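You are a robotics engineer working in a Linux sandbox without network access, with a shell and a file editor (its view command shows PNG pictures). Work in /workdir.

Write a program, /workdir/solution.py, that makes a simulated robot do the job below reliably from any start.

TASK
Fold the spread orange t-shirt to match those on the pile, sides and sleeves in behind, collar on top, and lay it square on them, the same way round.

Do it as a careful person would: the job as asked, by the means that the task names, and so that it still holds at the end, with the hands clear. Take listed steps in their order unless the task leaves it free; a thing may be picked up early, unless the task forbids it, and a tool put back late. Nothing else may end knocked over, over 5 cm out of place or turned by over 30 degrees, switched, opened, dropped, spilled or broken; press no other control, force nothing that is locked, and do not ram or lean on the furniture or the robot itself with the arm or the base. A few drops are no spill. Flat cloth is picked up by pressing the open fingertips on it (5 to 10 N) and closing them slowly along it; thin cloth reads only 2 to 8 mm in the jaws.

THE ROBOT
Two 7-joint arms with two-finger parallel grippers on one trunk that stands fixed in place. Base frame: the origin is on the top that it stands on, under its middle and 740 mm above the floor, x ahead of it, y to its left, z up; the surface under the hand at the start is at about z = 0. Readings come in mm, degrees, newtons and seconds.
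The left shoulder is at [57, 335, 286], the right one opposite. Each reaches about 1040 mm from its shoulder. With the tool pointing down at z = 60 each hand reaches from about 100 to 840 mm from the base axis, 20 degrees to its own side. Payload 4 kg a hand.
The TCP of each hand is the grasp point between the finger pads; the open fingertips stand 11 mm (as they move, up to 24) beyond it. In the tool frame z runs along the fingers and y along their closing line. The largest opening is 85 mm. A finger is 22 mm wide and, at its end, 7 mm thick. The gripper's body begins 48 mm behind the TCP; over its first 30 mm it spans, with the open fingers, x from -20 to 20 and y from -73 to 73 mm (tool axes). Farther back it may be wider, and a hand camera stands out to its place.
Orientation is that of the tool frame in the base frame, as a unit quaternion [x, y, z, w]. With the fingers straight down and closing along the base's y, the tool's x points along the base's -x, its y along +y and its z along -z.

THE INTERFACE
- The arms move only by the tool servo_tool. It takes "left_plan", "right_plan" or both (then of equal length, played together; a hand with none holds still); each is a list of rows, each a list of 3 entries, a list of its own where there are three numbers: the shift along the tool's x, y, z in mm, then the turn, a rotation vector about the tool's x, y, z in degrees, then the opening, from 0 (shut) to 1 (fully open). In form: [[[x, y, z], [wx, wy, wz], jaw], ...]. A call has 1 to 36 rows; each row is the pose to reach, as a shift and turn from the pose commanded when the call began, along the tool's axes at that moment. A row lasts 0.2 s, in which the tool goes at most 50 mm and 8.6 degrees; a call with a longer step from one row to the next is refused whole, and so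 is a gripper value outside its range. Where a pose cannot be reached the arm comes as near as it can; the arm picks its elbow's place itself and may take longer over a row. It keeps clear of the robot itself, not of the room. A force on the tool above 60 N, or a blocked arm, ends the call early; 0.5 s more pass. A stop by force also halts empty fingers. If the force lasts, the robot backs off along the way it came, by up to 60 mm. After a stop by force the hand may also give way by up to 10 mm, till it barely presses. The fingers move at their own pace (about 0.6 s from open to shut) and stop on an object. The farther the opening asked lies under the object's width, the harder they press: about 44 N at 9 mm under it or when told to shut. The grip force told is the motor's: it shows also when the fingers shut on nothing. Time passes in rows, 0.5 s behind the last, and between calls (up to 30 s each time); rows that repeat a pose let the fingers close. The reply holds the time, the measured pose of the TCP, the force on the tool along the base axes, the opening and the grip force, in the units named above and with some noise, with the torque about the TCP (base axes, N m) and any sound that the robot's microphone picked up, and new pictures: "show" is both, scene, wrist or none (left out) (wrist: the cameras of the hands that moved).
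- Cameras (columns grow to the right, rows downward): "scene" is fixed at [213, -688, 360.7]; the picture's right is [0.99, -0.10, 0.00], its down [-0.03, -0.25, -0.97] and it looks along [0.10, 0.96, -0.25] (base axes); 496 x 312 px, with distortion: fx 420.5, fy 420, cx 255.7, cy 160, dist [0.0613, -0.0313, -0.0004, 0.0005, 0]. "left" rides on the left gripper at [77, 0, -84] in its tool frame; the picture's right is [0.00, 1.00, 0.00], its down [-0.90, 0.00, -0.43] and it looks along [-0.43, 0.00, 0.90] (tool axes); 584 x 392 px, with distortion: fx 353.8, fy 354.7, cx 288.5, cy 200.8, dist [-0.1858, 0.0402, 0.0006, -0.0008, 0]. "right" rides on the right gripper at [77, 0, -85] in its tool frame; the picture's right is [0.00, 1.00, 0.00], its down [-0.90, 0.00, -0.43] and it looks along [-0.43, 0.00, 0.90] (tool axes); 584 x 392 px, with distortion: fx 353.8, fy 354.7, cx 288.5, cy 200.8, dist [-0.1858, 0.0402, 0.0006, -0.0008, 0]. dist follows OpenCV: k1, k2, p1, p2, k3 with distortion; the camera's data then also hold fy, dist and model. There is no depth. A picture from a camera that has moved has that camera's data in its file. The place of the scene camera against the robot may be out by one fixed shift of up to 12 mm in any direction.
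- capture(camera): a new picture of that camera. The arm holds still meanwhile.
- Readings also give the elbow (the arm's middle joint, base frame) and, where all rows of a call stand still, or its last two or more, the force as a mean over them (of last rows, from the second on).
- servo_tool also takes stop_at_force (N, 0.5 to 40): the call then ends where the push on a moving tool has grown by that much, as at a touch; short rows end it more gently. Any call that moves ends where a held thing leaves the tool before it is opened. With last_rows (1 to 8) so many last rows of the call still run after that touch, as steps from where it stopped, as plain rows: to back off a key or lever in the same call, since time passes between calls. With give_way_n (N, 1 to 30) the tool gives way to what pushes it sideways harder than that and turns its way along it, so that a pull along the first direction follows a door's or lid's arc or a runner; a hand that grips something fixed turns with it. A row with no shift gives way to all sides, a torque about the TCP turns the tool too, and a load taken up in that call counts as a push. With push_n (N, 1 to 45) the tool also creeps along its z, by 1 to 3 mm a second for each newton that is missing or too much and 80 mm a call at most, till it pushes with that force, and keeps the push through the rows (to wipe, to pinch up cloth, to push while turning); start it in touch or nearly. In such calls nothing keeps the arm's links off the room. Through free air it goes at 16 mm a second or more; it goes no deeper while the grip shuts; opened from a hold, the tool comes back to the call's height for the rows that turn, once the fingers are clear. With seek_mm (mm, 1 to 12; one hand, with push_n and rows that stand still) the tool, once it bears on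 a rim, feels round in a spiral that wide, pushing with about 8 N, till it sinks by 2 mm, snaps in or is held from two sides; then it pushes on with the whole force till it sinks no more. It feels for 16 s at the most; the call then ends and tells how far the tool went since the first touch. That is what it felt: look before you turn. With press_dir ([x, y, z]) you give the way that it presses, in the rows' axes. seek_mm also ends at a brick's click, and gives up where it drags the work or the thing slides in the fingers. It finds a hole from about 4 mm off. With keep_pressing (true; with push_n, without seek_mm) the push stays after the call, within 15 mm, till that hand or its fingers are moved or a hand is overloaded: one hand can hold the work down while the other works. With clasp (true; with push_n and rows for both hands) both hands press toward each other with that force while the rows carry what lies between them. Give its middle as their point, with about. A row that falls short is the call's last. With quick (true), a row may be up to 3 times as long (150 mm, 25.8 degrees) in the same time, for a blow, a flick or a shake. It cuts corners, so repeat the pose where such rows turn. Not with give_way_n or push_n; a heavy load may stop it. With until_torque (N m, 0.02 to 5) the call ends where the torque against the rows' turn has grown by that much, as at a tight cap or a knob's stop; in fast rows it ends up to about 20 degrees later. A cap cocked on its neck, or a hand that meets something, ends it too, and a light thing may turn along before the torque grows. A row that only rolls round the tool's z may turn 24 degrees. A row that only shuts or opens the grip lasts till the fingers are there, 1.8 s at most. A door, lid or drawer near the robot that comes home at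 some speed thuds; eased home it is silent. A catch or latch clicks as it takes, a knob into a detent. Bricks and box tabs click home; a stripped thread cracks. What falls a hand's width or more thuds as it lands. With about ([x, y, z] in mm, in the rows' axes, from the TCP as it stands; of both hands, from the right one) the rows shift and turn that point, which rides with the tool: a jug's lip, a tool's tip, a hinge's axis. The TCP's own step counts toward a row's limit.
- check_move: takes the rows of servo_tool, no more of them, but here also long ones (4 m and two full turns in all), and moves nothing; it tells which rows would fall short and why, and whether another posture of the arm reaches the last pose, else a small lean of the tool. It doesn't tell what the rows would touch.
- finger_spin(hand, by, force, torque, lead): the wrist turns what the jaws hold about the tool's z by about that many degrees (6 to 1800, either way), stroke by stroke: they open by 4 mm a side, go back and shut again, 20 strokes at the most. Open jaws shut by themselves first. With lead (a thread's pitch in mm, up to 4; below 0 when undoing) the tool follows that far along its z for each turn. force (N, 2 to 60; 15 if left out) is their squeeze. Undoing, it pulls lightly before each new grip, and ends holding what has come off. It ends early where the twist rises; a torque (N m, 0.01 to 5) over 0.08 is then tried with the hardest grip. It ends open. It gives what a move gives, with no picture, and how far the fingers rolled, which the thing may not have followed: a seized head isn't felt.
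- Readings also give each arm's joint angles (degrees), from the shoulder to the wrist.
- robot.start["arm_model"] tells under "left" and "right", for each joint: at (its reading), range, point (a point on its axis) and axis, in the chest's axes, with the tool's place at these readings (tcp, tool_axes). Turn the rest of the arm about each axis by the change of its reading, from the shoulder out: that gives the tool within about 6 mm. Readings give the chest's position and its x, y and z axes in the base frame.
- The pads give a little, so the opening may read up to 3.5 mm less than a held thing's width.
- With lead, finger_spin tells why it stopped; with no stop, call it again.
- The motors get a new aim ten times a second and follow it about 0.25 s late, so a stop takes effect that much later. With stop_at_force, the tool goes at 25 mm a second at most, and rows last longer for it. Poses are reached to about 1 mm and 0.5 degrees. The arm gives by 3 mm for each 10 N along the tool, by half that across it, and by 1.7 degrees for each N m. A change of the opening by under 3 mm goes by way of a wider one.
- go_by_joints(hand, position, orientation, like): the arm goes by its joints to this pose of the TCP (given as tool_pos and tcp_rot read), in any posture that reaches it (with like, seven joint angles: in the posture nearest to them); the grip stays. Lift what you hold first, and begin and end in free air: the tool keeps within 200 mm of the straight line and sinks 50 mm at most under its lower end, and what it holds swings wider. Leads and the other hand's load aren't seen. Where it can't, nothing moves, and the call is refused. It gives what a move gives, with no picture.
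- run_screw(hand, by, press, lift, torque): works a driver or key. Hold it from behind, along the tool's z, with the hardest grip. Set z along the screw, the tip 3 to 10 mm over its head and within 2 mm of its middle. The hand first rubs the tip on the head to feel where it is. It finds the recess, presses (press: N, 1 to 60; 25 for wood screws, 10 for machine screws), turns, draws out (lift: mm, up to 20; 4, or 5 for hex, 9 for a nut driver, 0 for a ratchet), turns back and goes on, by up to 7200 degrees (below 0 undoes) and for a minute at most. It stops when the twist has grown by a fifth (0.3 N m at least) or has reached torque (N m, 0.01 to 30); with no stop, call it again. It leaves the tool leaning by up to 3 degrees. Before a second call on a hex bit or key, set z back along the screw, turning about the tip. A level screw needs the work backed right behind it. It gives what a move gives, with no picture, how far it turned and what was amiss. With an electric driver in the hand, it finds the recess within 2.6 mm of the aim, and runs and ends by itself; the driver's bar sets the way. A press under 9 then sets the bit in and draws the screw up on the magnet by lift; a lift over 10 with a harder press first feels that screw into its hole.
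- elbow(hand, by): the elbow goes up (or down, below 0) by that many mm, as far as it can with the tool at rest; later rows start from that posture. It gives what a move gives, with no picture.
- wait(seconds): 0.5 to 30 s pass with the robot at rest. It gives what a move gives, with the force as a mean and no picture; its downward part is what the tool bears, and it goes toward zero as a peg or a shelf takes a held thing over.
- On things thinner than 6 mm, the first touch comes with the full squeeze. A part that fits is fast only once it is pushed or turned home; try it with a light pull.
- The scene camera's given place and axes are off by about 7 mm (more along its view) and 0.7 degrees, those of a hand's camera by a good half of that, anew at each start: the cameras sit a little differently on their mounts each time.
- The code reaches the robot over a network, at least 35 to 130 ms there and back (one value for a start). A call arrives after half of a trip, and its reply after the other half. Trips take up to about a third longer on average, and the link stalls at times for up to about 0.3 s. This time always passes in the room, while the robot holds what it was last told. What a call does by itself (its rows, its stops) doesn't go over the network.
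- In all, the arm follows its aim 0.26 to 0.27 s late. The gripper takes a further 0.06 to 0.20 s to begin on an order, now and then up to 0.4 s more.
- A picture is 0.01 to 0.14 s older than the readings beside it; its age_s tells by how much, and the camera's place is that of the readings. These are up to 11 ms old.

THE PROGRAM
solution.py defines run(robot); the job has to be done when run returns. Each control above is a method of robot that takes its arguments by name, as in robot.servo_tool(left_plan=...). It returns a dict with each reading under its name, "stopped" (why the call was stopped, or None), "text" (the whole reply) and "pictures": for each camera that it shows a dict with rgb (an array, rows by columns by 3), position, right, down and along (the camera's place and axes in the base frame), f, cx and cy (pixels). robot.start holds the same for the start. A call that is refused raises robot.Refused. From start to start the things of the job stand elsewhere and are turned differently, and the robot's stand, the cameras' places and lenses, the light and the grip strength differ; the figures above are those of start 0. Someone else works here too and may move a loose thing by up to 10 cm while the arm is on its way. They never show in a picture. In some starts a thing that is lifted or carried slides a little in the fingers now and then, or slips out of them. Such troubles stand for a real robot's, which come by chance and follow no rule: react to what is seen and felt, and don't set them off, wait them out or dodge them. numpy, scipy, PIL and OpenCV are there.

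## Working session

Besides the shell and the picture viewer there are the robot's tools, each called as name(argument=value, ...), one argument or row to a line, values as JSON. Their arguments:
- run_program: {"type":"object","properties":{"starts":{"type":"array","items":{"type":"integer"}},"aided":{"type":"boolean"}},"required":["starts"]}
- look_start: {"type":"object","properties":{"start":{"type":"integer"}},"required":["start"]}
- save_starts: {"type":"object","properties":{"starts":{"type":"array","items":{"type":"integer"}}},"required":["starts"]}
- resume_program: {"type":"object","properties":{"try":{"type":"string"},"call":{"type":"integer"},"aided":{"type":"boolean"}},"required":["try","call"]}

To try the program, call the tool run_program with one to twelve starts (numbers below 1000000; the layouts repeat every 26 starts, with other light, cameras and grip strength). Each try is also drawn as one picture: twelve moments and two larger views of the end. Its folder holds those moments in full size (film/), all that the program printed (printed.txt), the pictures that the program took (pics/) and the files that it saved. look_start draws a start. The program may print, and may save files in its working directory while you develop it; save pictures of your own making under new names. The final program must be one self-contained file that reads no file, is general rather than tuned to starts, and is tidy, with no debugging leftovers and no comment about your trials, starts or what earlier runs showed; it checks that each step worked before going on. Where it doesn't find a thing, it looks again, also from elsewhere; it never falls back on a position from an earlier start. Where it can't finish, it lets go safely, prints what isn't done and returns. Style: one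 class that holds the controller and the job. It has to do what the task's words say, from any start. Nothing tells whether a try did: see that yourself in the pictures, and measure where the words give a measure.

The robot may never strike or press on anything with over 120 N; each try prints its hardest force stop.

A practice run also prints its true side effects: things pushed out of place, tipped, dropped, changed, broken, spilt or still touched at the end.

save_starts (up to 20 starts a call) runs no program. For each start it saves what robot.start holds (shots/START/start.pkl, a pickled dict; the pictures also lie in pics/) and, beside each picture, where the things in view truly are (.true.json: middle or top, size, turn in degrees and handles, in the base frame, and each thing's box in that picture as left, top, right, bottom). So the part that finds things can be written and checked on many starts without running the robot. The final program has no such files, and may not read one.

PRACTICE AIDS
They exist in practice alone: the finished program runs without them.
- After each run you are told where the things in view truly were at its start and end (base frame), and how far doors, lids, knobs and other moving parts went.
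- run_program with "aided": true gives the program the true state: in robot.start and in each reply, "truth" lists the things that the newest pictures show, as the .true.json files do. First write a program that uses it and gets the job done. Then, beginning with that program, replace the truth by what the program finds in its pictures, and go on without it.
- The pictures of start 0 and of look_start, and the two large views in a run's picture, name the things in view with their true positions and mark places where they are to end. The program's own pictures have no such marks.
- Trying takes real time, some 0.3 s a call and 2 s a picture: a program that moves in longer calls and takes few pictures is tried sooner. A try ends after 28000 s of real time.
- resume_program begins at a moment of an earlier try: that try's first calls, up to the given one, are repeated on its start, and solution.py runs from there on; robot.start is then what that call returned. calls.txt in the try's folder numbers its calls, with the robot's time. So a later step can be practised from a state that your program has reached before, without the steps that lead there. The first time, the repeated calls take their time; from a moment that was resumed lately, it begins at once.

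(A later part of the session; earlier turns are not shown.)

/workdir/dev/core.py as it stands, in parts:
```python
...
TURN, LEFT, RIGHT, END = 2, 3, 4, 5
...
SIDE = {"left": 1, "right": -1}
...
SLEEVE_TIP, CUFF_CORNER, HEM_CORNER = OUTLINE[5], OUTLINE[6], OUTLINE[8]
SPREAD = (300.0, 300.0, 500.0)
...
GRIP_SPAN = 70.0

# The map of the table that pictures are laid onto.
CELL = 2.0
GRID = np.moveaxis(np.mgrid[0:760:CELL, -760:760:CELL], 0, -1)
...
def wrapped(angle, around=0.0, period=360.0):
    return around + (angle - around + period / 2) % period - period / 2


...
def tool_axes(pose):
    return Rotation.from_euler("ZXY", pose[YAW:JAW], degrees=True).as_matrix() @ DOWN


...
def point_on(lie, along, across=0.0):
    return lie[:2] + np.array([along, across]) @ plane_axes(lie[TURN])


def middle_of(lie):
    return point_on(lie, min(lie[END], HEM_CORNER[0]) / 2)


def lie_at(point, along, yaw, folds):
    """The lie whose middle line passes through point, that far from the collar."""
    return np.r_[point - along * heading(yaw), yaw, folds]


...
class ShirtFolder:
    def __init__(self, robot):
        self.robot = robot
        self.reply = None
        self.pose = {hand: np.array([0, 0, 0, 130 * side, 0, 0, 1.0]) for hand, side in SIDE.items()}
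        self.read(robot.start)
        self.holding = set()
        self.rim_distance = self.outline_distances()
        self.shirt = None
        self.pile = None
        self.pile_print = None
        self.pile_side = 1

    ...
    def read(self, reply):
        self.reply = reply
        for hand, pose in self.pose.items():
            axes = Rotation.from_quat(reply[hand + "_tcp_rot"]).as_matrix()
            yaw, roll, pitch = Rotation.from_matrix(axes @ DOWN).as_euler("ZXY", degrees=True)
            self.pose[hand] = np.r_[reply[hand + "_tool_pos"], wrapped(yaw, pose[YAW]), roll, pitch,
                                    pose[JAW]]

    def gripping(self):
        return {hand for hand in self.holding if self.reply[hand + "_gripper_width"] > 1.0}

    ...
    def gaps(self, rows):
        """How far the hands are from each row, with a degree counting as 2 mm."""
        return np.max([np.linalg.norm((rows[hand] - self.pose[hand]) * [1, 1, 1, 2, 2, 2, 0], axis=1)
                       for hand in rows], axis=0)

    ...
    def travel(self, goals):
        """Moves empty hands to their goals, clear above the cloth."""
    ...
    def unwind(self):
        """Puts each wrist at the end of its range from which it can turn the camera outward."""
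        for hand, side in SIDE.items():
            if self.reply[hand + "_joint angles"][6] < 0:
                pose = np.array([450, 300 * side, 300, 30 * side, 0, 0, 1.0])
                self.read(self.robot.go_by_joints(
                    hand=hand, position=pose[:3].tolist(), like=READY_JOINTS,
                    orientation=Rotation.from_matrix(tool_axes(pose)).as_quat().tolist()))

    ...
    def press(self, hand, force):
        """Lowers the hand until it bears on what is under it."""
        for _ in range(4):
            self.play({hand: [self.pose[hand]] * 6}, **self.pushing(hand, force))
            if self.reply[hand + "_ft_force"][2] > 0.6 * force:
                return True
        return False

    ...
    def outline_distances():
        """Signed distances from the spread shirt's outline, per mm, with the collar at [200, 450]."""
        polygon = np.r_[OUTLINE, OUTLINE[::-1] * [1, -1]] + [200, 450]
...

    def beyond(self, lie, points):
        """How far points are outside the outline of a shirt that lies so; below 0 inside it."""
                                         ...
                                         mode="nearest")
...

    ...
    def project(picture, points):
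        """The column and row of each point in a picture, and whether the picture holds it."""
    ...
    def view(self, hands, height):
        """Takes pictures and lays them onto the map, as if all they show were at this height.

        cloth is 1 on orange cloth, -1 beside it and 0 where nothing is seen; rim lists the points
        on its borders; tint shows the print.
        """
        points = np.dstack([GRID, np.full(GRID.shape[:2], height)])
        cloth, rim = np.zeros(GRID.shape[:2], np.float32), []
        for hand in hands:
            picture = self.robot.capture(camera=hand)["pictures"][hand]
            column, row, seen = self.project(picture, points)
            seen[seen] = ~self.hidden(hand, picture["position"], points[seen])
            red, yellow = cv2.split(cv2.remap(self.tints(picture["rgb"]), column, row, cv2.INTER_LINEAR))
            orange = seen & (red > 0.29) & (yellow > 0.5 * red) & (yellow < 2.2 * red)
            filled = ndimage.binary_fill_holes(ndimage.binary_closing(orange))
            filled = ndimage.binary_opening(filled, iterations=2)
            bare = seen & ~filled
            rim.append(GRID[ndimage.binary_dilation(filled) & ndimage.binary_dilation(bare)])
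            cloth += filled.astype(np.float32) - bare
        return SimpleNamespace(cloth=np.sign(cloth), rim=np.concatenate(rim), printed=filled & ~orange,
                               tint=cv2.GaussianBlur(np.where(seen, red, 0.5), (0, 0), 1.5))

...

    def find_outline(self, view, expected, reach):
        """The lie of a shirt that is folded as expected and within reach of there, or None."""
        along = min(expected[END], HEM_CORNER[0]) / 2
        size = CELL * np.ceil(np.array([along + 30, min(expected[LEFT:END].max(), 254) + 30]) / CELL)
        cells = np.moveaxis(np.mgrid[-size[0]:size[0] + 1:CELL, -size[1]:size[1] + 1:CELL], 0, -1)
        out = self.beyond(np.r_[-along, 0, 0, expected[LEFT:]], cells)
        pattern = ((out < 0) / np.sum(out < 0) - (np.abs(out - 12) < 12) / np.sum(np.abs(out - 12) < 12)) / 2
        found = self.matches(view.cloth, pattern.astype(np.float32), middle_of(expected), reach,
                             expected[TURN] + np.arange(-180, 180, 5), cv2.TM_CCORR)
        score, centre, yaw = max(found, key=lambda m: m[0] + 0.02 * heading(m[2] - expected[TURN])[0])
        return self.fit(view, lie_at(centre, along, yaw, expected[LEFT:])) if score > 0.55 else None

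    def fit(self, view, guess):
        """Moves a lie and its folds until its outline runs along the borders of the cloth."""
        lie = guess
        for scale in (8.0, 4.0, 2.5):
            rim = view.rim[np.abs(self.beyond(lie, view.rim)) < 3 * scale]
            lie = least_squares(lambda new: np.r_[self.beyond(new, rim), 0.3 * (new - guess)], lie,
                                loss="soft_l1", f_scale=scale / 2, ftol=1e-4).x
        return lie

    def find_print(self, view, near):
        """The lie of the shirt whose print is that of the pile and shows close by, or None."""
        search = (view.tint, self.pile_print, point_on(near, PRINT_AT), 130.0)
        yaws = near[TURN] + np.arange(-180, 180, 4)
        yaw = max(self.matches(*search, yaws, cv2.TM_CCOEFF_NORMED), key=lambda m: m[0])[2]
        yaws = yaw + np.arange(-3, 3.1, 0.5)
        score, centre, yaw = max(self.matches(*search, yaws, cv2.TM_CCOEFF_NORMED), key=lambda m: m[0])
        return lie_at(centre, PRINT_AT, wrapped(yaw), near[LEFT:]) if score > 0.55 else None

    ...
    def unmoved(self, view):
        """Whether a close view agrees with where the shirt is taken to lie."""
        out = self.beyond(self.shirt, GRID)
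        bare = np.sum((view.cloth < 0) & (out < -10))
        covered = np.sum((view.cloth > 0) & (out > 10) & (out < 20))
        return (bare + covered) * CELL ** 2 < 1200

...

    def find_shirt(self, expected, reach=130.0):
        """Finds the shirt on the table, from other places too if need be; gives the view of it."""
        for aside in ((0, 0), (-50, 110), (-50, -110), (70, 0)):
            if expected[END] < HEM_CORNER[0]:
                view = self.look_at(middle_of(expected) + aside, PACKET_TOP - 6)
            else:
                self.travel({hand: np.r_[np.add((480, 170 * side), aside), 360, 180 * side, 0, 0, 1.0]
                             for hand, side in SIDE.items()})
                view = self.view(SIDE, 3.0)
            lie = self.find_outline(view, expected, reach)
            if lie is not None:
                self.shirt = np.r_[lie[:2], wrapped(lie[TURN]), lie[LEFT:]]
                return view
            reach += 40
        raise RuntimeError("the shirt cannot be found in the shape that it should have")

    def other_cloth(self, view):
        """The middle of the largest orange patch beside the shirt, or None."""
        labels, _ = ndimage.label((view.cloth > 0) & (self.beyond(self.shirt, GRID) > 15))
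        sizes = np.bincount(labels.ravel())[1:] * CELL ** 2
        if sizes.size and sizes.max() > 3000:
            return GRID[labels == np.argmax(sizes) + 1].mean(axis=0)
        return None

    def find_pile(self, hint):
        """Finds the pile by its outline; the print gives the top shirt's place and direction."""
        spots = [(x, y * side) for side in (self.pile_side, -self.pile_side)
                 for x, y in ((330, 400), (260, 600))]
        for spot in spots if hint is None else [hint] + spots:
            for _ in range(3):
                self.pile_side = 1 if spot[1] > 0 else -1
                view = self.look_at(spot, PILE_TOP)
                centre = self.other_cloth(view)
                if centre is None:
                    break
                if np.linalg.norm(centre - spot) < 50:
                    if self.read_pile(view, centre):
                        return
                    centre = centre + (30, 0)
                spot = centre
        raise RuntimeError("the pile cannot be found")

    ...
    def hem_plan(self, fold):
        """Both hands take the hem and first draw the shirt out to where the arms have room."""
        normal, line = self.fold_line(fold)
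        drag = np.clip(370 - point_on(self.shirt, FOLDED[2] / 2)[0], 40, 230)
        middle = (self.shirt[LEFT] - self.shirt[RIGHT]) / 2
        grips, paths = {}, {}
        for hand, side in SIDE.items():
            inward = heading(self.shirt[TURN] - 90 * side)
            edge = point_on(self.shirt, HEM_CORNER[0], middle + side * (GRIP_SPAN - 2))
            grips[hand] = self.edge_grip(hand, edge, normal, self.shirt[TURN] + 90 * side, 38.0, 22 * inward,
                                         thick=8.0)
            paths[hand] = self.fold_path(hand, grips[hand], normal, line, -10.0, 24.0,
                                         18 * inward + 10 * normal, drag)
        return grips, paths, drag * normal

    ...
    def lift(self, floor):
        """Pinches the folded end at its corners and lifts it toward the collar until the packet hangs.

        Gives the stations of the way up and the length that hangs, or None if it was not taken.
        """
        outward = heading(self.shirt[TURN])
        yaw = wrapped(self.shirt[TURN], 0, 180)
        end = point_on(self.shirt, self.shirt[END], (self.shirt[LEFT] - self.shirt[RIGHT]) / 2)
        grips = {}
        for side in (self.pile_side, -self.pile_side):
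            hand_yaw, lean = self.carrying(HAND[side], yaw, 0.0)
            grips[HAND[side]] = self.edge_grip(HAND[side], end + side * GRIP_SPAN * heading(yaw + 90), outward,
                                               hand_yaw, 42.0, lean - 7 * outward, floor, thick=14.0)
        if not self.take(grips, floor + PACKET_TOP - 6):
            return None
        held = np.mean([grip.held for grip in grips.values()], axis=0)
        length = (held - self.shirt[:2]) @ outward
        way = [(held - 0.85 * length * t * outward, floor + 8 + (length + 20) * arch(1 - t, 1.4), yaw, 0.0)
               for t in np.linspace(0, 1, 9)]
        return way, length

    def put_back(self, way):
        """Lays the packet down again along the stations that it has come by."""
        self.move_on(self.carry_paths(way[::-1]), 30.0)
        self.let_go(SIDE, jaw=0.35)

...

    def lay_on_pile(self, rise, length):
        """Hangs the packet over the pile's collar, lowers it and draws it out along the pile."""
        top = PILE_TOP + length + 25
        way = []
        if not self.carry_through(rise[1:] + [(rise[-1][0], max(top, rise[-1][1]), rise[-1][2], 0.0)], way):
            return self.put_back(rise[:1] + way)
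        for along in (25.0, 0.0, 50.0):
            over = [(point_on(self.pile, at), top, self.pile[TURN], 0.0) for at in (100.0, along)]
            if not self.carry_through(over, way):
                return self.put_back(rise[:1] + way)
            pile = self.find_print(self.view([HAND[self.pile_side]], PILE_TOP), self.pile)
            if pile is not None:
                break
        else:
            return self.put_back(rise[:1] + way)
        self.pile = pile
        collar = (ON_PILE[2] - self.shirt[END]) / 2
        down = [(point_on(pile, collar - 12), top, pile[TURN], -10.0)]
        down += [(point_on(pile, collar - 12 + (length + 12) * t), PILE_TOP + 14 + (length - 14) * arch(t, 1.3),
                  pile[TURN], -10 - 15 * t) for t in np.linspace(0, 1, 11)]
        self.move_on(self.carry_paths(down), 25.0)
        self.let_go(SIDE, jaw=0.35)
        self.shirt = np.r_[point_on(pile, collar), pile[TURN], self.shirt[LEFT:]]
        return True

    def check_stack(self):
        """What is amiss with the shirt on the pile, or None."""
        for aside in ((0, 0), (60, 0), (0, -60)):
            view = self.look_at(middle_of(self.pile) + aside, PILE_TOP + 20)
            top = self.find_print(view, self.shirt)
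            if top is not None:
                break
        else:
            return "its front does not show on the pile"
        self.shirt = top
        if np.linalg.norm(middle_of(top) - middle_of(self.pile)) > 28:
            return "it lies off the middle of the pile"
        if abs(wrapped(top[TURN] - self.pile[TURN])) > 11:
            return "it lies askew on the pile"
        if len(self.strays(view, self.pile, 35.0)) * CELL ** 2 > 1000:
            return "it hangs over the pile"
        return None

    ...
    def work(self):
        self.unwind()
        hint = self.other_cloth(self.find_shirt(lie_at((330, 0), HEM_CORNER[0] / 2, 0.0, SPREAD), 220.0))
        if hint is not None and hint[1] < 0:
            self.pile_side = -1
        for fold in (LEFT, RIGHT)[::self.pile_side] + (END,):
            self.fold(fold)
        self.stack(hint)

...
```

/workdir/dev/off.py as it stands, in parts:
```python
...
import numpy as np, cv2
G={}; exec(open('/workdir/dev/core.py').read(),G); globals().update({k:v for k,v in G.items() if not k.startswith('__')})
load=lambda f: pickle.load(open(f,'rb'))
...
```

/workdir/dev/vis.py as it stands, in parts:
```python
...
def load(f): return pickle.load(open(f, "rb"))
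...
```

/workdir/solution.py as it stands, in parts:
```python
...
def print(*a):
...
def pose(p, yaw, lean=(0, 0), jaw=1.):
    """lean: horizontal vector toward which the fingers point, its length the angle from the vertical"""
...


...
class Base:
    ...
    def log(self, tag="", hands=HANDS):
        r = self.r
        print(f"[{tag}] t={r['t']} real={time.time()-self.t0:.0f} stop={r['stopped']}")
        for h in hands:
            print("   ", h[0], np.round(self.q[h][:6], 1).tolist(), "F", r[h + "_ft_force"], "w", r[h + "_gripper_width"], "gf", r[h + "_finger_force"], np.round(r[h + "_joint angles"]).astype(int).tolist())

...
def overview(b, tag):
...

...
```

```bash
cd /workdir; python3 - <<'E'
s=open('dev/core.py').read()
def rep(a,b,n=1):
    global s
    assert s.count(a)>=1,a
    s=s.replace(a,b)
rep("""        self.rim_distance = self.outline_distances()
""","""        self.mount_error = {hand: np.zeros(3) for hand in SIDE}
        self.rim_distance = self.outline_distances()
""")
rep("""rim lists the points
        on its borders; tint shows the print.""","""rims lists the points
        on its borders for each camera; tint shows the print.""")
rep("cloth, rim = np.zeros(GRID.shape[:2], np.float32), []","cloth, rims = np.zeros(GRID.shape[:2], np.float32), {}")
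rep("""            picture = self.robot.capture(camera=hand)["pictures"][hand]
""","""            picture = dict(self.robot.capture(camera=hand)["pictures"][hand])
            picture["position"] = picture["position"] - tool_axes(self.pose[hand]) @ self.mount_error[hand]
""")
rep("rim.append(GRID[ndimage.binary_dilation(filled) & ndimage.binary_dilation(bare)])","rims[hand] = GRID[ndimage.binary_dilation(filled) & ndimage.binary_dilation(bare)]")
rep("rim=np.concatenate(rim)","rims=rims")
rep("""        return self.fit(view, lie_at(centre, along, yaw, expected[LEFT:])) if score > 0.55 else None
""","""        if score < 0.55:
            return None
        return self.fit(np.concatenate(list(view.rims.values())), lie_at(centre, along, yaw, expected[LEFT:]))
""")
rep('''    def fit(self, view, guess):
        """Moves a lie and its folds until its outline runs along the borders of the cloth."""
        lie = guess
        for scale in (8.0, 4.0, 2.5):
            rim = view.rim[np.abs(self.beyond(lie, view.rim)) < 3 * scale]
            lie = least_squares(lambda new: np.r_[self.beyond(new, rim), 0.3 * (new - guess)], lie,
                                loss="soft_l1", f_scale=scale / 2, ftol=1e-4).x
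        return lie
''','''    def fit(self, rim, guess):
        """Moves a lie and its folds until its outline runs along the cloth's borders.

        Once both sides are folded in, the lie's middle line is the one halfway between those folds.
        """
        def misfit(lie, points):
            return np.r_[self.beyond(lie, points), 0.3 * (lie - guess), even * (lie[LEFT] - lie[RIGHT])]

        even = 300.0 * (guess[LEFT:END].max() < HEM_CORNER[1])
        lie = guess.copy()
        if even:
            lie[LEFT:END] = lie[LEFT:END].mean()
        for scale in (8.0, 4.0, 2.5):
            close = rim[np.abs(self.beyond(lie, rim)) < 3 * scale]
            lie = least_squares(misfit, lie, args=(close,), loss="soft_l1", f_scale=scale / 2, ftol=1e-4).x
        return lie
''')
rep('''    def find_shirt(self, expected, reach=130.0):''','''    def overview(self, middle, yaw):
        """Views the table with both hands, held on either side of middle."""
        self.travel({hand: np.r_[np.add(middle, (0, 170 * side)), 360, yaw * side, 0, 0, 1.0]
                     for hand, side in SIDE.items()})
        return self.view(SIDE, 3.0)

    def find_shirt(self, expected, reach=130.0):''')
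rep('''                self.travel({hand: np.r_[np.add((480, 170 * side), aside), 360, 180 * side, 0, 0, 1.0]
                             for hand, side in SIDE.items()})
                view = self.view(SIDE, 3.0)
''','''                view = self.overview(np.add((480, 0), aside), 180)
''')
rep("((0, 0), (-50, 110), (-50, -110), (70, 0))","((0, 0), (-50, 90), (-50, -90), (70, 0))")
rep('''    def other_cloth(self, view):''','''    def survey(self):
        """Finds the spread shirt and gives a rough place of the pile, or None.

        A camera that sits a little off shifts what it sees, and shifts it the other way once the
        hand has turned round: two opposite views give that error.
        """
        outward = self.overview((220, 0), 0)
        inward = self.find_shirt(lie_at((330, 0), HEM_CORNER[0] / 2, 0.0, SPREAD), 220.0)
        errors = []
        for hand in SIDE:
            there, back = (middle_of(self.fit(view.rims[hand], self.shirt)) for view in (outward, inward))
            error = (back - there) / 2 * (np.linalg.norm(back - there) < 30)
            self.mount_error[hand] = tool_axes(self.pose[hand]).T @ np.r_[error, 0]
            errors.append(error)
        self.shirt[:2] -= np.mean(errors, axis=0)
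        return self.other_cloth(inward)

    def other_cloth(self, view):''')
rep("hint = self.other_cloth(self.find_shirt(lie_at((330, 0), HEM_CORNER[0] / 2, 0.0, SPREAD), 220.0))","hint = self.survey()")
rep("""        middle = (self.shirt[LEFT] - self.shirt[RIGHT]) / 2
""","")
rep("middle + side * (GRIP_SPAN - 2)","side * (GRIP_SPAN - 2)")
rep("end = point_on(self.shirt, self.shirt[END], (self.shirt[LEFT] - self.shirt[RIGHT]) / 2)","end = point_on(self.shirt, self.shirt[END])")
rep("""        bare = np.sum((view.cloth < 0) & (out < -10))
        covered = np.sum((view.cloth > 0) & (out > 10) & (out < 20))
        return (bare + covered) * CELL ** 2 < 1200""","""        bare = np.sum((view.cloth < 0) & (out < -12))
        return (bare + len(self.strays(view, self.shirt, 12.0))) * CELL ** 2 < 1500""")
rep("""        self.pile = pile
        collar""","""        if (np.linalg.norm(middle_of(pile) - middle_of(self.pile)) > 14
                or abs(wrapped(pile[TURN] - self.pile[TURN])) > 5):
            self.pile = pile
        pile = self.pile
        collar""")
open('dev/core.py','w').write(s)
E
cat > dev/wrap.py <<'E'


# ---- development harness (not part of the final program)
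import pickle, time
_LOG = open("log.txt", "a")
def say(*a):
    _LOG.write(" ".join(np.array2string(x, precision=1, suppress_small=True, max_line_width=200, separator=",").replace(" ", "") if isinstance(x, np.ndarray) else str(x) for x in a) + "\n"); _LOG.flush()


class Dev(ShirtFolder):
    n = 0
    t0 = time.time()

    def state(self, hands):
        r = self.reply
        for h in hands:
            say("      ", h[0], self.pose[h][:6], "Fz", r[h + "_ft_force"][2], "w", r[h + "_gripper_width"], "gf", r[h + "_finger_force"], np.round(r[h + "_joint angles"]).astype(int))

    def play(self, paths, *a, **k):
        rows = super().play(paths, *a, **k)
        gap = self.gaps(rows)[-1]
        odd = [l for l in self.reply["text"].split("\n") if "reach" in l or "sound" in l or "heard" in l]
        say(f"   play t={self.reply['t']} rows={len(next(iter(rows.values())))} gap={gap:.0f}", "push" if k else "", "STOP " + self.reply["stopped"] if self.reply["stopped"] else "", "ODD " + str(odd) if odd else "")
        self.state(paths)
        return rows

    def view(self, hands, height):
        capture, pics = self.robot.capture, {}
        class Tap:
            def capture(_, camera):
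                r = capture(camera=camera); pics[camera] = r["pictures"][camera]
                return r
        robot, self.robot = self.robot, Tap()
        try:
            v = super().view(hands, height)
        finally:
            self.robot = robot
        self.n += 1
        pickle.dump(dict(pics=pics, pose=dict(self.pose), reply={k: x for k, x in self.reply.items() if k != "pictures"}, height=height, shirt=self.shirt, pile=self.pile, mount=dict(self.mount_error)), open(f"v{self.n:02d}.pkl", "wb"))
        say(f"VIEW {self.n} t={self.reply['t']} real={time.time() - self.t0:.0f}", list(hands), height)
        return v

    def strays(self, view, lie, margin):
        r = super().strays(view, lie, margin); say("STRAY", margin, len(r) * 4)
        return r


def _trace(name, show=lambda r: r):
    def method(self, *a, **k):
        r = getattr(ShirtFolder, name)(self, *a, **k)
        say(name.upper(), "->", show(r))
        return r
    setattr(Dev, name, method)

for _n in ("find_outline", "find_print", "unmoved", "pinch", "tuck", "check_stack", "survey", "read_pile", "put_back", "fold", "slide", "lay_on_pile"):
    _trace(_n)


def run(robot):
    d = Dev(robot)
    try:
        d.run()
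    finally:
        say("END t", d.reply["t"], "real", round(time.time() - d.t0), "shirt", d.shirt, "pile", d.pile, None if d.pile is None else middle_of(d.pile), "mount", *d.mount_error.values())
E
cat > dev/sim.py <<'E'
"""stand-in robot that renders a flat world which follows the program's expectations; catches logic errors"""
import sys, os, pickle, numpy as np, cv2
from scipy.spatial.transform import Rotation as Rot
sys.path.insert(0,'/workdir/dev'); import fake, vis
src=open('/workdir/dev/core.py').read()+open('/workdir/dev/wrap.py').read()
os.makedirs('/tmp/fake',exist_ok=True); os.chdir('/tmp/fake'); open('log.txt','w')
G={}; exec(compile(src,'solution.py','exec'),G)
ref=vis.load('/workdir/runs/011_start235/p_over_left.pkl')
class Sim(fake.Fake):
    def servo_tool(s,**kw):
        r=super().servo_tool(**{k:v for k,v in kw.items() if k.endswith('plan')})
        for h in('left','right'): r[h+'_ft_force']=[0,0,9.]
        s.calls.append(kw); return r
    def capture(s,camera):
        p=dict(s.start['pictures'][camera]); R=Rot.from_quat(s.r[camera+'_tcp_rot']).as_matrix()
        p.update(position=s.r[camera+'_tool_pos']+R@[77,0,-85],right=R[:,1],down=R@[-.902,0,-.431],along=R@[-.431,0,.902],dist=np.zeros(5))
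        c,r=np.meshgrid(np.arange(584.),np.arange(392.)); d=p['along']+((c-p['cx'])/p['f'])[...,None]*p['right']+((r-p['cy'])/p['fy'])[...,None]*p['down']
        im=np.full((392,584,3),120,np.uint8)
        for lie,z,up in s.things():
            P=(p['position']+d*((z-p['position'][2])/np.minimum(d[...,2],-1e-3))[...,None])[...,:2]
            m=s.prog.beyond(lie,P)<0; im[m]=(175,103,58)
            if up:
                Q=(P-lie[:2])@G['plane_axes'](lie[2]).T-[105,0]; m=(np.abs(Q-[31,0])<68).all(-1)
                W=np.array([301,366])+Q@G['plane_axes'](-31); u,v,_=vis.project(ref,np.dstack([W,np.full(m.shape,42)]))
                im[m]=cv2.remap(ref['rgb'],u.astype('f4'),v.astype('f4'),1)[m]
        p['rgb']=im; return {'pictures':{camera:p}}
    def things(s):
        return [(s.pile,42,True),(s.shirt,62 if s.on else 3 if s.shirt[5]>400 else 12,s.on)]
class Prog(G['Dev']):
    def find_shirt(s,expected,*a):
        if s.shirt is not None: s.robot.shirt=expected.copy()
        return super().find_shirt(expected,*a)
    def check_stack(s):
        s.robot.shirt=s.shirt.copy(); s.robot.on=True; return super().check_stack()
PILES=[(328,427,30),(301,366,-31),(305,359,-28),(338,378,10),(311,382,-7),(248,521,33),(247,517,-10),(357,452,-23),(378,298,19),(383,459,33),(236,510,-13),(291,332,12),(271,394,11)]
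def make(n,mirror=1):
    R=Sim(n); R.calls=[]; R.on=False
    t=[t for t in R.start['truth'] if t['name']=='orange t-shirt'][0]; c=np.array(t['corners'])[:,:2]; hem=c[np.argsort(c[:,0])[2:]]; hem=hem[np.argsort(hem[:,1])]
    R.shirt=G['lie_at'](hem.mean(0)*[1,mirror],449,mirror*(G['bearing'](hem[1]-hem[0])-90),G['SPREAD']); p=PILES[n]
    R.pile=G['lie_at'](np.array(p[:2])*[1,mirror],106,p[2]*mirror,G['ON_PILE']); R.prog=Prog(R); return R
if __name__=='__main__':
    for n in map(int,sys.argv[1:]):
        R=make(abs(n),-1 if n<0 else 1); R.prog.run(); print(n,'t',R.r['t'],'calls',len(R.calls),'views',R.prog.n,np.round(R.prog.pile-R.pile,1)[:3] if R.prog.pile is not None else None)
E
time python3 dev/sim.py 1; grep -v "^   " /tmp/fake/log.txt
```

```text
1 t 141.4 calls 68 views 13 [-0.8  1.7  0. ]
VIEW 1 t=2.2 real=0 ['left', 'right'] 3.0
VIEW 2 t=8.0 real=1 ['left', 'right'] 3.0
FIND_OUTLINE -> [110.3,-4.8,0.2,300.,300.,500.]
SURVEY -> [313.6,378.5]
VIEW 3 t=11.2 real=1 ['left', 'right'] 3.0
STRAY 12.0 0
UNMOVED -> True
PINCH -> True
PINCH -> True
VIEW 4 t=31.4 real=2 ['left', 'right'] 3.0
FIND_OUTLINE -> [109.9,-4.6,0.3,89.4,300.,500.]
STRAY 22.0 0
FOLD -> None
VIEW 5 t=34.6 real=2 ['right', 'left'] 3.0
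STRAY 12.0 0
UNMOVED -> True
PINCH -> True
PINCH -> True
VIEW 6 t=54.8 real=3 ['left', 'right'] 3.0
FIND_OUTLINE -> [110.,-4.8,0.3,89.6,89.6,500.]
STRAY 22.0 0
FOLD -> None
VIEW 7 t=58.4 real=3 ['left', 'right'] 3.0
STRAY 12.0 0
UNMOVED -> True
PINCH -> True
PINCH -> True
VIEW 8 t=83.6 real=3 ['left'] 12.0
FIND_OUTLINE -> [256.2,-4.3,0.4,89.6,89.6,227.3]
STRAY 22.0 0
FOLD -> None
VIEW 9 t=86.2 real=4 ['left'] 42.0
FIND_OUTLINE -> [210.3,420.7,-31.,89.9,89.9,211.9]
READ_PILE -> True
SLIDE -> [572.6,-25.6,172.1,89.6,89.6,227.3]
VIEW 10 t=103.6 real=4 ['left'] 12.0
FIND_OUTLINE -> [572.6,-25.3,172.2,89.4,89.4,227.]
VIEW 11 t=107.0 real=4 ['left', 'right'] 12.0
STRAY 12.0 0
UNMOVED -> True
PINCH -> True
PINCH -> True
VIEW 12 t=129.2 real=5 ['left'] 42.0
FIND_PRINT -> [209.4,422.3,-31.,90.,90.,212.]
LAY_ON_PILE -> True
VIEW 13 t=141.4 real=5 ['left'] 62.0
FIND_PRINT -> [202.3,428.9,-31.,89.4,89.4,227.]
STRAY 35.0 0
CHECK_STACK -> None
real	0m5.375s
user	0m5.357s
sys	0m0.366s
```

```bash
cd /workdir; cat > dev/clear.py <<'E'
import sys; sys.path.insert(0,'/workdir/dev')
from sim import *
np.set_printoptions(precision=0,suppress=True,linewidth=200)
SH=G['SHOULDER']
def body(h,q):
    R=G['tool_axes'](q); w=q[:3]-310*R[:,2]; s=SH[h]; d=np.linalg.norm(w-s); e=(w-s)/d
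    a=(421**2-314**2+d*d)/(2*d); up=np.array([0,0,1.])-e[2]*e; up/=np.linalg.norm(up); el=s+a*e+np.sqrt(max(421**2-a*a,0))*up
    g=85*q[6]/2
    P=[(q[:3]+R@[0,y*(g+10),z],15 if z>=0 else 25,'finger') for y in(1,-1) for z in(5,-35)]+[(q[:3]+R@[77,0,-85],32,'cam')]+[(q[:3]-t*R[:,2],46,'hand') for t in np.linspace(80,310,7)]
    P+=[(w+t*(el-w),46,'fore') for t in np.linspace(.15,1,6)]+[(el+t*(s-el),48,'upper') for t in np.linspace(.1,1,9)]+[(s-[0,0,z],48,'col') for z in range(40,290,40)]
    return np.array([p[0] for p in P]),np.array([p[1] for p in P]),[p[2] for p in P],d
def check(R):
    prog=R.prog; res={}; phase=['start']; play=prog.play
    def p2(paths,*a,**k):
        before={h:prog.pose[h].copy() for h in prog.pose}
        rows=play(paths,*a,**k)
        for i in range(len(next(iter(rows.values())))):
            q={h:rows[h][i] if h in rows else before[h] for h in before}
            A,B=body('left',q['left']),body('right',q['right'])
            D=np.linalg.norm(A[0][:,None]-B[0],axis=2)-A[1][:,None]-B[1]; j=np.unravel_index(D.argmin(),D.shape)
            r=res.setdefault(phase[0],[999,'',999,0,0,0])
            if D[j]<r[0]: r[0]=D[j]; r[1]=A[2][j[0]]+'/'+B[2][j[1]]
            r[2]=min(r[2],A[3],B[3]); r[3]=max(r[3],A[3],B[3]); r[4]=max(r[4],*[abs(x[4]) for x in q.values()]); r[5]=max(r[5],*[abs(x[5]) for x in q.values()])
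        return rows
    prog.play=p2
    for name in('fold','find_pile','lift','lay_on_pile','check_stack'):
        def w(*a,f=getattr(prog,name),name=name):
            phase[0]=name[:4]+(str(a[0]) if name=='fold' else ''); return f(*a)
        setattr(prog,name,w)
    prog.run(); return res
if __name__=='__main__':
  for n in map(int,sys.argv[1:]):
    res=check(make(abs(n),-1 if n<0 else 1))
    print(n,' | '.join(f'{k} {v[0]:.0f} {v[1] if v[0]<45 else ""} [{v[2]:.0f},{v[3]:.0f}] r{v[4]:.0f} p{v[5]:.0f}' for k,v in res.items() if k not in('start',)))
E
python3 dev/clear.py 0 1 2 3 4 5 6 7 8 9 10 11 12 -3
```

```text
0 fold3 34 upper/hand [282,694] r28 p6 | fold4 -24 fore/upper [293,681] r28 p8 | fold5 -25 cam/cam [274,681] r10 p22 | find 197  [390,558] r0 p18 | lift 68  [285,553] r8 p38 | lay_ 67  [324,710] r24 p44 | chec 138  [424,674] r23 p42
1 fold3 -17 upper/hand [273,696] r28 p8 | fold4 -20 hand/upper [273,691] r28 p8 | fold5 -34 cam/cam [276,635] r8 p22 | find 168  [389,575] r0 p18 | lift 32 hand/cam [289,569] r8 p22 | lay_ 31 upper/finger [300,647] r44 p40 | chec 108  [407,512] r24 p37
2 fold3 26 upper/hand [281,718] r28 p2 | fold4 -10 hand/upper [309,663] r28 p8 | fold5 -20 cam/cam [278,641] r10 p22 | find 158  [393,581] r0 p18 | lift 27 hand/cam [291,576] r6 p20 | lay_ 29 upper/finger [301,651] r36 p42 | chec 109  [410,512] r24 p37
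3 fold3 7 upper/hand [281,730] r28 p4 | fold4 12 hand/upper [311,648] r28 p12 | fold5 -20 cam/cam [277,671] r10 p22 | find 153  [401,558] r0 p18 | lift 50  [289,552] r8 p30 | lay_ 61  [319,698] r26 p40 | chec 117  [427,664] r24 p37
4 fold3 6 upper/hand [277,714] r28 p2 | fold4 7 hand/upper [297,638] r28 p10 | fold5 -23 cam/cam [274,655] r10 p22 | find 170  [396,558] r0 p18 | lift 45  [290,553] r6 p28 | lay_ 43 upper/finger [313,630] r26 p40 | chec 116  [414,549] r24 p37
5 fold3 40 col/finger [285,592] r28 p22 | fold4 -22 fore/upper [273,702] r28 p6 | fold5 -32 cam/cam [285,711] r10 p22 | find 197  [368,558] r0 p18 | lift 73  [286,553] r6 p40 | lay_ 67  [324,712] r24 p44 | chec 148  [408,666] r23 p40
6 fold3 30 upper/hand [310,626] r28 p14 | fold4 -17 hand/upper [276,733] r28 p4 | fold5 -30 cam/cam [276,712] r10 p22 | find 197  [373,558] r0 p18 | lift 45  [288,553] r6 p28 | lay_ 31 upper/hand [312,669] r40 p42 | chec 119  [403,592] r24 p38
7 fold3 41 col/finger [293,604] r28 p20 | fold4 -20 hand/upper [275,716] r28 p4 | fold5 -28 cam/cam [282,711] r10 p24 | find 197  [391,558] r0 p18 | lift 40 hand/cam [292,552] r6 p26 | lay_ 56  [309,633] r26 p40 | chec 115  [447,559] r24 p37
8 fold3 59  [285,690] r28 p4 | fold4 -29 hand/upper [311,680] r28 p8 | fold5 -11 cam/cam [273,673] r10 p22 | find 177  [420,564] r0 p18 | lift 50  [288,559] r6 p30 | lay_ 61  [320,713] r26 p40 | chec 110  [453,681] r24 p38
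9 fold3 43 upper/hand [278,623] r28 p16 | fold4 -25 hand/upper [276,700] r28 p4 | fold5 -30 cam/cam [273,704] r10 p22 | find 197  [397,558] r0 p18 | lift 73  [285,553] r6 p40 | lay_ 68  [324,711] r26 p42 | chec 152  [461,663] r25 p38
10 fold3 16 upper/hand [268,626] r28 p12 | fold4 12 hand/upper [276,683] r28 p4 | fold5 -26 cam/cam [274,649] r8 p22 | find 197  [374,558] r0 p18 | lift 45  [288,553] r6 p28 | lay_ 31 upper/hand [310,686] r44 p40 | chec 118  [393,568] r24 p38
11 fold3 29 upper/hand [282,717] r28 p2 | fold4 -17 hand/upper [310,667] r28 p8 | fold5 -17 cam/cam [274,645] r10 p22 | find 169  [389,558] r0 p18 | lift 54  [286,553] r6 p32 | lay_ 63  [318,639] r26 p40 | chec 115  [404,610] r24 p37
12 fold3 39 upper/hand [280,689] r28 p4 | fold4 -10 hand/upper [294,653] r28 p8 | fold5 -23 cam/cam [276,661] r10 p22 | find 183  [384,558] r0 p18 | lift 54  [286,553] r6 p32 | lay_ 40 upper/finger [318,666] r26 p40 | chec 119  [393,633] r24 p37
-3 fold4 7 hand/upper [281,730] r28 p4 | fold3 12 upper/hand [311,648] r28 p12 | fold5 -20 cam/cam [277,671] r10 p22 | find 153  [401,558] r0 p18 | lift 50  [289,553] r6 p30 | lay_ 61  [319,690] r24 p40 | chec 117  [427,658] r22 p37
```

```bash
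cd /workdir; grep -h -A1 "OFF" runs/007_*/printed.txt | cut -c1-260 | head -20; cat > /tmp/t.py <<'E'
import sys; sys.path.insert(0,'/workdir/dev')
from clear import *
for n in (1,8,9):
    R=make(n); prog=R.prog; play=prog.play
    def p2(paths,*a,**k):
        before={h:prog.pose[h].copy() for h in prog.pose}
        rows=play(paths,*a,**k); best=None
        for i in range(len(next(iter(rows.values())))):
            q={h:rows[h][i] if h in rows else before[h] for h in before}
            A,B=body('left',q['left']),body('right',q['right'])
            D=np.linalg.norm(A[0][:,None]-B[0],axis=2)-A[1][:,None]-B[1]; j=np.unravel_index(D.argmin(),D.shape)
            if best is None or D[j]<best[0]: best=(round(D[j]),i,len(rows[next(iter(rows))]),A[2][j[0]],B[2][j[1]],q['left'][:6],q['right'][:6])
        if best[0]<20: print(n,R.r['t'],*best)
        return rows
    prog.play=p2; prog.run()
E
python3 /tmp/t.py; grep -A2 "shut\]" runs/007_start1/printed.txt runs/007_start9/printed.txt | cut -c1-200
```

```text
OFF L above right 4 0 [172.0, 178.0, 66.0, -15.0, -6.0, 2.0, 0.0] [53.6, 49.5, -35.6, 89.4, 26.9, 49.9, 68.1] None
[L press] t=10.6 real=39 stop=None
--
OFF L end left 4 0 [524.0, 83.0, 38.0, 194.0, 0.0, 0.0, 0.0] [23.9, 47.8, -7.0, 88.9, 7.4, 44.1, -47.6] None
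[L end] t=17.5 real=375 stop=None
--
OFF R above right 186 8 [573.0, -123.0, 64.0, -166.0, -0.0, -0.0, 0.0] [8.1, 37.9, -28.6, 67.6, 16.9, 79.1, -13.3] None
OFF R above left 199 2 [280.0, -278.0, 64.0, 43.0, 0.0, 0.0, 0.0] [51.4, 43.9, -34.2, 58.8, 23.1, 83.5, 54.9] None
OFF R near right 76 3 [573.0, -123.0, 32.0, -166.0, -0.0, -0.0, 0.0] [-7.6, 60.7, -64.8, 78.6, 54.5, 74.4, -43.2] None
OFF R near left 99 1 [280.0, -278.0, 32.0, 43.0, 0.0, 0.0, 0.0] [55.4, 54.5, -31.5, 60.7, 26.8, 71.4, 52.4] None
[R press] t=37.9 real=449 stop=None
--
OFF L end left 5 0 [543.0, 45.0, 38.0, 180.0, 0.0, 0.0, 0.0] [27.8, 50.9, -4.9, 81.0, 4.9, 48.2, -33.9] None
OFF L end right 5 0 [220.0, -39.0, 38.0, 29.0, 0.0, 0.0, 0.0] [29.8, 41.9, -43.9, 126.8, 55.9, 34.0, 92.9] None
[L end] t=16.3 real=148 stop=None
--
OFF R end right 5 0 [544.0, -52.0, 42.0, -180.0, 0.0, 0.0, 0.0] [25.3, 50.5, -8.4, 81.5, 8.5, 48.5, -35.9] None
OFF R end left 5 0 [220.0, 30.0, 42.0, -29.0, 0.0, 0.0, 0.0] [22.8, 49.5, -58.0, 125.0, 64.5, 45.3, 84.0] None
[R end] t=40.3 real=371 stop=None
--
1 11.2 -17 11 13 upper hand [543. 149. 158. 180.   0.   0.] [ 242.  218.  158. -209.    0.    0.]
1 12.6 -10 0 4 upper hand [543. 149. 124. 180.   0.   0.] [ 242.  218.  124. -209.    0.    0.]
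1 13.6 2 0 2 upper hand [543. 149.  34. 180.   0.   0.] [ 242.  218.   58. -209.    0.    0.]
1 15.4 2 0 6 upper hand [543. 149.  34. 180.   0.   0.] [ 242.  218.   58. -209.    0.    0.]
1 17.0 0 4 5 upper hand [543. 136.  34. 180.   0.   0.] [ 242.  218.   58. -209.    0.    0.]
1 17.8 0 0 1 upper hand [543. 136.  34. 180.   0.   0.] [ 242.  218.   58. -209.    0.    0.]
1 18.8 14 0 2 upper hand [543. 136.  34. 180.   0.   0.] [ 242.  218.   34. -209.    0.    0.]
1 20.6 14 0 6 upper hand [543. 136.  34. 180.   0.   0.] [ 242.  218.   34. -209.    0.    0.]
1 22.2 15 0 5 upper hand [543. 136.  34. 180.   0.   0.] [ 241.  216.   34. -209.    0.    0.]
1 23.0 18 0 1 upper hand [543. 136.  34. 180.   0.   0.] [ 236.  207.   34. -209.    0.    0.]
1 26.4 16 1 14 upper hand [543. 129.  36. 180.  -4.   0.] [ 235.  193.   54. -200.   -2.    0.]
1 34.6 -20 12 13 hand upper [ 243. -226.  158.  209.    0.    0.] [ 544. -154.  158. -180.    0.    0.]
1 36.0 -13 0 4 hand upper [ 243. -226.  124.  209.    0.    0.] [ 544. -154.  124. -180.    0.    0.]
1 37.0 -1 1 2 hand upper [ 243. -226.   58.  209.    0.    0.] [ 544. -154.   34. -180.    0.    0.]
1 38.8 -1 5 6 hand upper [ 243. -226.   58.  209.    0.    0.] [ 544. -154.   34. -180.    0.    0.]
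1 40.4 -3 4 5 hand upper [ 243. -226.   58.  209.    0.    0.] [ 544. -142.   34. -180.    0.    0.]
1 41.2 -3 0 1 hand upper [ 243. -226.   58.  209.    0.    0.] [ 544. -142.   34. -180.    0.    0.]
1 42.2 11 0 2 hand upper [ 243. -226.   34.  209.    0.    0.] [ 544. -142.   34. -180.    0.    0.]
1 44.0 11 0 6 hand upper [ 243. -226.   34.  209.    0.    0.] [ 544. -142.   34. -180.    0.    0.]
1 45.6 12 0 5 hand upper [ 242. -224.   34.  209.    0.    0.] [ 544. -142.   34. -180.    0.    0.]
1 46.4 15 0 1 hand upper [ 237. -215.   34.  209.    0.    0.] [ 544. -142.   34. -180.    0.    0.]
1 49.8 12 1 14 hand upper [ 237. -201.   54.  200.    2.    0.] [ 544. -135.   36. -180.    4.    0.]
1 58.4 11 14 15 cam cam [544.  74. 164.  90.   0.  22.] [544. -79. 164. -90.   0.  22.]
1 59.8 11 3 4 cam cam [544.  74.  64.  90.   0.  22.] [544. -79.  64. -90.   0.  22.]
1 60.8 14 0 2 cam cam [544.  74.  40.  90.   0.  22.] [544. -79.  64. -90.   0.  22.]
1 62.6 14 0 6 cam cam [544.  74.  40.  90.   0.  22.] [544. -79.  64. -90.   0.  22.]
1 64.4 14 0 6 cam cam [541.  74.  40.  90.   0.  22.] [544. -79.  64. -90.   0.  22.]
1 65.2 15 0 1 cam cam [530.  74.  40.  90.   0.  22.] [544. -79.  64. -90.   0.  22.]
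1 66.2 12 1 2 cam cam [530.  74.  40.  90.   0.  22.] [544. -79.  40. -90.   0.  22.]
1 68.0 12 5 6 cam cam [530.  74.  40.  90.   0.  22.] [544. -79.  40. -90.   0.  22.]
1 69.8 11 5 6 cam cam [530.  74.  40.  90.   0.  22.] [531. -79.  40. -90.   0.  22.]
1 70.6 11 0 1 cam cam [530.  74.  40.  90.   0.  22.] [531. -79.  40. -90.   0.  22.]
1 78.0 -34 28 31 cam cam [285.  69.  50.  90.  -4.  12.] [286. -77.  50. -90.   4.  12.]
1 80.4 -33 2 9 cam cam [280.  69.  49.  90.  -4.  12.] [281. -77.  49. -90.   2.  12.]
1 83.6 -8 0 13 cam cam [268.  68. 162.  98.  -4.  13.] [ 274. -104.  162.  -93.    2.   11.]
8 35.0 -27 13 14 fore upper [ 257. -300.  158.  223.    0.   -2.] [ 532. -160.  158. -166.    0.    0.]
8 36.4 -21 0 4 fore upper [ 257. -300.  125.  223.    0.   -2.] [ 532. -160.  124. -166.    0.    0.]
8 37.4 -16 1 2 fore upper [ 257. -300.   58.  223.    0.   -2.] [ 532. -160.   34. -166.    0.    0.]
8 39.2 -16 5 6 fore upper [ 257. -300.   58.  223.    0.   -2.] [ 532. -160.   34. -166.    0.    0.]
8 40.8 -17 4 5 fore upper [ 257. -300.   58.  223.    0.   -2.] [ 529. -148.   34. -166.    0.    0.]
8 41.6 -17 0 1 fore upper [ 257. -300.   58.  223.    0.   -2.] [ 529. -148.   34. -166.    0.    0.]
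8 42.6 -3 0 2 fore upper [ 257. -300.   34.  223.    0.   -2.] [ 529. -148.   34. -166.    0.    0.]
8 44.4 -3 0 6 fore upper [ 257. -300.   34.  223.    0.   -2.] [ 529. -148.   34. -166.    0.    0.]
8 46.0 -6 4 5 fore upper [ 249. -291.   34.  223.    0.   -2.] [ 529. -148.   34. -166.    0.    0.]
8 46.8 -6 0 1 fore upper [ 249. -291.   34.  223.    0.   -2.] [ 529. -148.   34. -166.    0.    0.]
8 50.2 -29 3 14 hand upper [ 236. -241.   99.  205.    4.   -2.] [ 523. -124.   54. -166.    8.    0.]
8 59.6 11 16 17 cam cam [478.  62. 164. 104.   0.  22.] [515. -87. 164. -76.   0.  22.]
8 61.0 11 3 4 cam cam [478.  62.  64. 104.   0.  22.] [515. -87.  64. -76.   0.  22.]
8 62.0 14 0 2 cam cam [478.  62.  40. 104.   0.  22.] [515. -87.  64. -76.   0.  22.]
8 63.8 14 0 6 cam cam [478.  62.  40. 104.   0.  22.] [515. -87.  64. -76.   0.  22.]
8 65.6 14 0 6 cam cam [476.  62.  40. 104.   0.  22.] [515. -87.  64. -76.   0.  22.]
8 66.4 15 0 1 cam cam [465.  59.  40. 104.   0.  22.] [515. -87.  64. -76.   0.  22.]
8 67.4 12 1 2 cam cam [465.  59.  40. 104.   0.  22.] [515. -87.  40. -76.   0.  22.]
8 69.2 12 5 6 cam cam [465.  59.  40. 104.   0.  22.] [515. -87.  40. -76.   0.  22.]
8 71.0 11 5 6 cam cam [465.  59.  40. 104.   0.  22.] [502. -90.  40. -76.   0.  22.]
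8 71.8 11 0 1 cam cam [465.  59.  40. 104.   0.  22.] [502. -90.  40. -76.   0.  22.]
8 79.2 -11 30 31 cam cam [257.   5.  49. 104. -10.  16.] [ 297. -138.   50.  -76.    0.   16.]
8 81.6 -11 2 9 cam cam [257.   5.  49. 104. -10.  16.] [ 297. -138.   50.  -76.    0.   16.]
8 84.4 12 0 11 cam cam [246.   2. 165. 111.  -9.  16.] [ 294. -170.  165.  -82.    0.   14.]
9 35.0 -25 10 12 hand upper [ 254. -202.  158.  223.    0.    0.] [ 529.  -62.  158. -166.    0.    0.]
9 36.4 -12 0 4 hand upper [ 254. -202.  124.  223.    0.    0.] [ 529.  -62.  124. -166.    0.    0.]
9 37.4 -2 1 2 fore upper [ 254. -202.   58.  223.    0.    0.] [ 529.  -62.   34. -166.    0.    0.]
9 39.2 -2 5 6 fore upper [ 254. -202.   58.  223.    0.    0.] [ 529.  -62.   34. -166.    0.    0.]
9 40.8 -6 4 5 fore upper [ 254. -202.   58.  223.    0.    0.] [ 526.  -50.   34. -166.    0.    0.]
9 41.6 -6 0 1 fore upper [ 254. -202.   58.  223.    0.    0.] [ 526.  -50.   34. -166.    0.    0.]
9 42.6 6 0 2 fore upper [ 254. -202.   34.  223.    0.    0.] [ 526.  -50.   34. -166.    0.    0.]
9 44.4 6 0 6 fore upper [ 254. -202.   33.  223.    0.    0.] [ 526.  -50.   34. -166.    0.    0.]
9 46.0 7 0 5 fore upper [ 252. -200.   33.  223.    0.    0.] [ 526.  -50.   34. -166.    0.    0.]
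9 46.8 10 0 1 fore upper [ 245. -192.   33.  223.    0.    0.] [ 526.  -50.   34. -166.    0.    0.]
9 50.2 3 3 14 hand upper [ 233. -143.   98.  205.    4.    0.] [ 520.  -26.   54. -166.    8.    0.]
9 59.4 11 16 17 cam cam [476. 161. 164. 104.   0.  22.] [512.  11. 164. -76.   0.  22.]
9 60.8 11 3 4 cam cam [476. 161.  64. 104.   0.  22.] [512.  11.  64. -76.   0.  22.]
9 61.8 14 0 2 cam cam [476. 161.  40. 104.   0.  22.] [512.  11.  64. -76.   0.  22.]
9 63.6 14 0 6 cam cam [476. 161.  40. 104.  -0.  22.] [512.  11.  64. -76.   0.  22.]
9 65.4 14 0 6 cam cam [474. 160.  40. 104.  -0.  22.] [512.  11.  64. -76.   0.  22.]
9 66.2 15 0 1 cam cam [463. 157.  40. 104.  -0.  22.] [512.  11.  64. -76.   0.  22.]
9 67.2 12 1 2 cam cam [463. 157.  40. 104.  -0.  22.] [512.  11.  40. -76.   0.  22.]
9 69.0 12 5 6 cam cam [463. 157.  40. 104.  -0.  22.] [512.  11.  40. -76.   0.  22.]
9 70.8 11 5 6 cam cam [463. 157.  40. 104.  -0.  22.] [499.   8.  40. -76.   0.  22.]
9 71.6 11 0 1 cam cam [463. 157.  40. 104.  -0.  22.] [499.   8.  40. -76.   0.  22.]
9 79.0 -30 28 31 cam cam [266. 102.  49. 104.  -4.   4.] [298. -39.  50. -76.  10.  18.]
9 81.4 -26 2 9 cam cam [262. 102.  49. 104.   0.   6.] [294. -41.  49. -76.   8.  18.]
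9 84.4 5 0 12 cam cam [254.  96. 163. 111.   0.   7.] [287. -81. 163. -81.   7.  16.]
runs/007_start1/printed.txt:[L shut] t=11.7 real=99 stop=None
runs/007_start1/printed.txt-    l [546.1, 146.0, 26.0, 180.3, -0.1, 0.6] F [0.2, 1.9, 6.3] w 0.0 gf 20.5 [18, 48, -5, 90, 6, 42, -26]
runs/007_start1/printed.txt-    r [220.8, 226.8, 26.8, -28.9, -3.7, 2.1] F [1.6, 0.5, 6.6] w 1.6 gf 1.4 [54, 59, -35, 77, 32, 54, 57]
--
runs/007_start1/printed.txt:[R shut] t=35.6 real=264 stop=None
runs/007_start1/printed.txt-    r [546.6, -154.5, 25.8, -180.1, -0.1, -0.3] F [0.0, -1.3, 7.7] w 0.1 gf 19.8 [15, 48, -9, 91, 10, 42, -28]
runs/007_start1/printed.txt-    l [222.3, -237.4, 26.5, 29.2, -3.6, -2.4] F [0.6, -0.6, 5.6] w 1.9 gf 4.5 [50, 64, -47, 74, 44, 59, 50]
--
runs/007_start9/printed.txt:[L shut] t=11.3 real=70 stop=None
runs/007_start9/printed.txt-    l [458.4, 230.1, 26.1, 193.7, -0.1, 0.1] F [-1.0, 1.8, 8.0] w 0.2 gf 0.2 [6, 40, -11, 113, 15, 29, -41]
runs/007_start9/printed.txt-    r [127.8, 233.0, 28.1, -15.3, -19.5, 5.5] F [0.2, 0.8, 7.1] w 1.9 gf 7.6 [53, 60, -37, 80, 15, 47, 81]
--
runs/007_start9/printed.txt:[R shut] t=39.3 real=342 stop=None
runs/007_start9/printed.txt-    r [529.3, -56.0, 26.0, -166.3, 0.1, -0.1] F [0.7, -1.3, 8.3] w 1.9 gf 12.3 [11, 56, -35, 84, 38, 52, -44]
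runs/007_start9/printed.txt-    l [233.5, -217.4, 26.4, 42.6, 0.4, -0.2] F [1.7, -1.3, 7.0] w 1.9 gf 6.3 [93, 58, 40, 79, -39, 57, 92]
```

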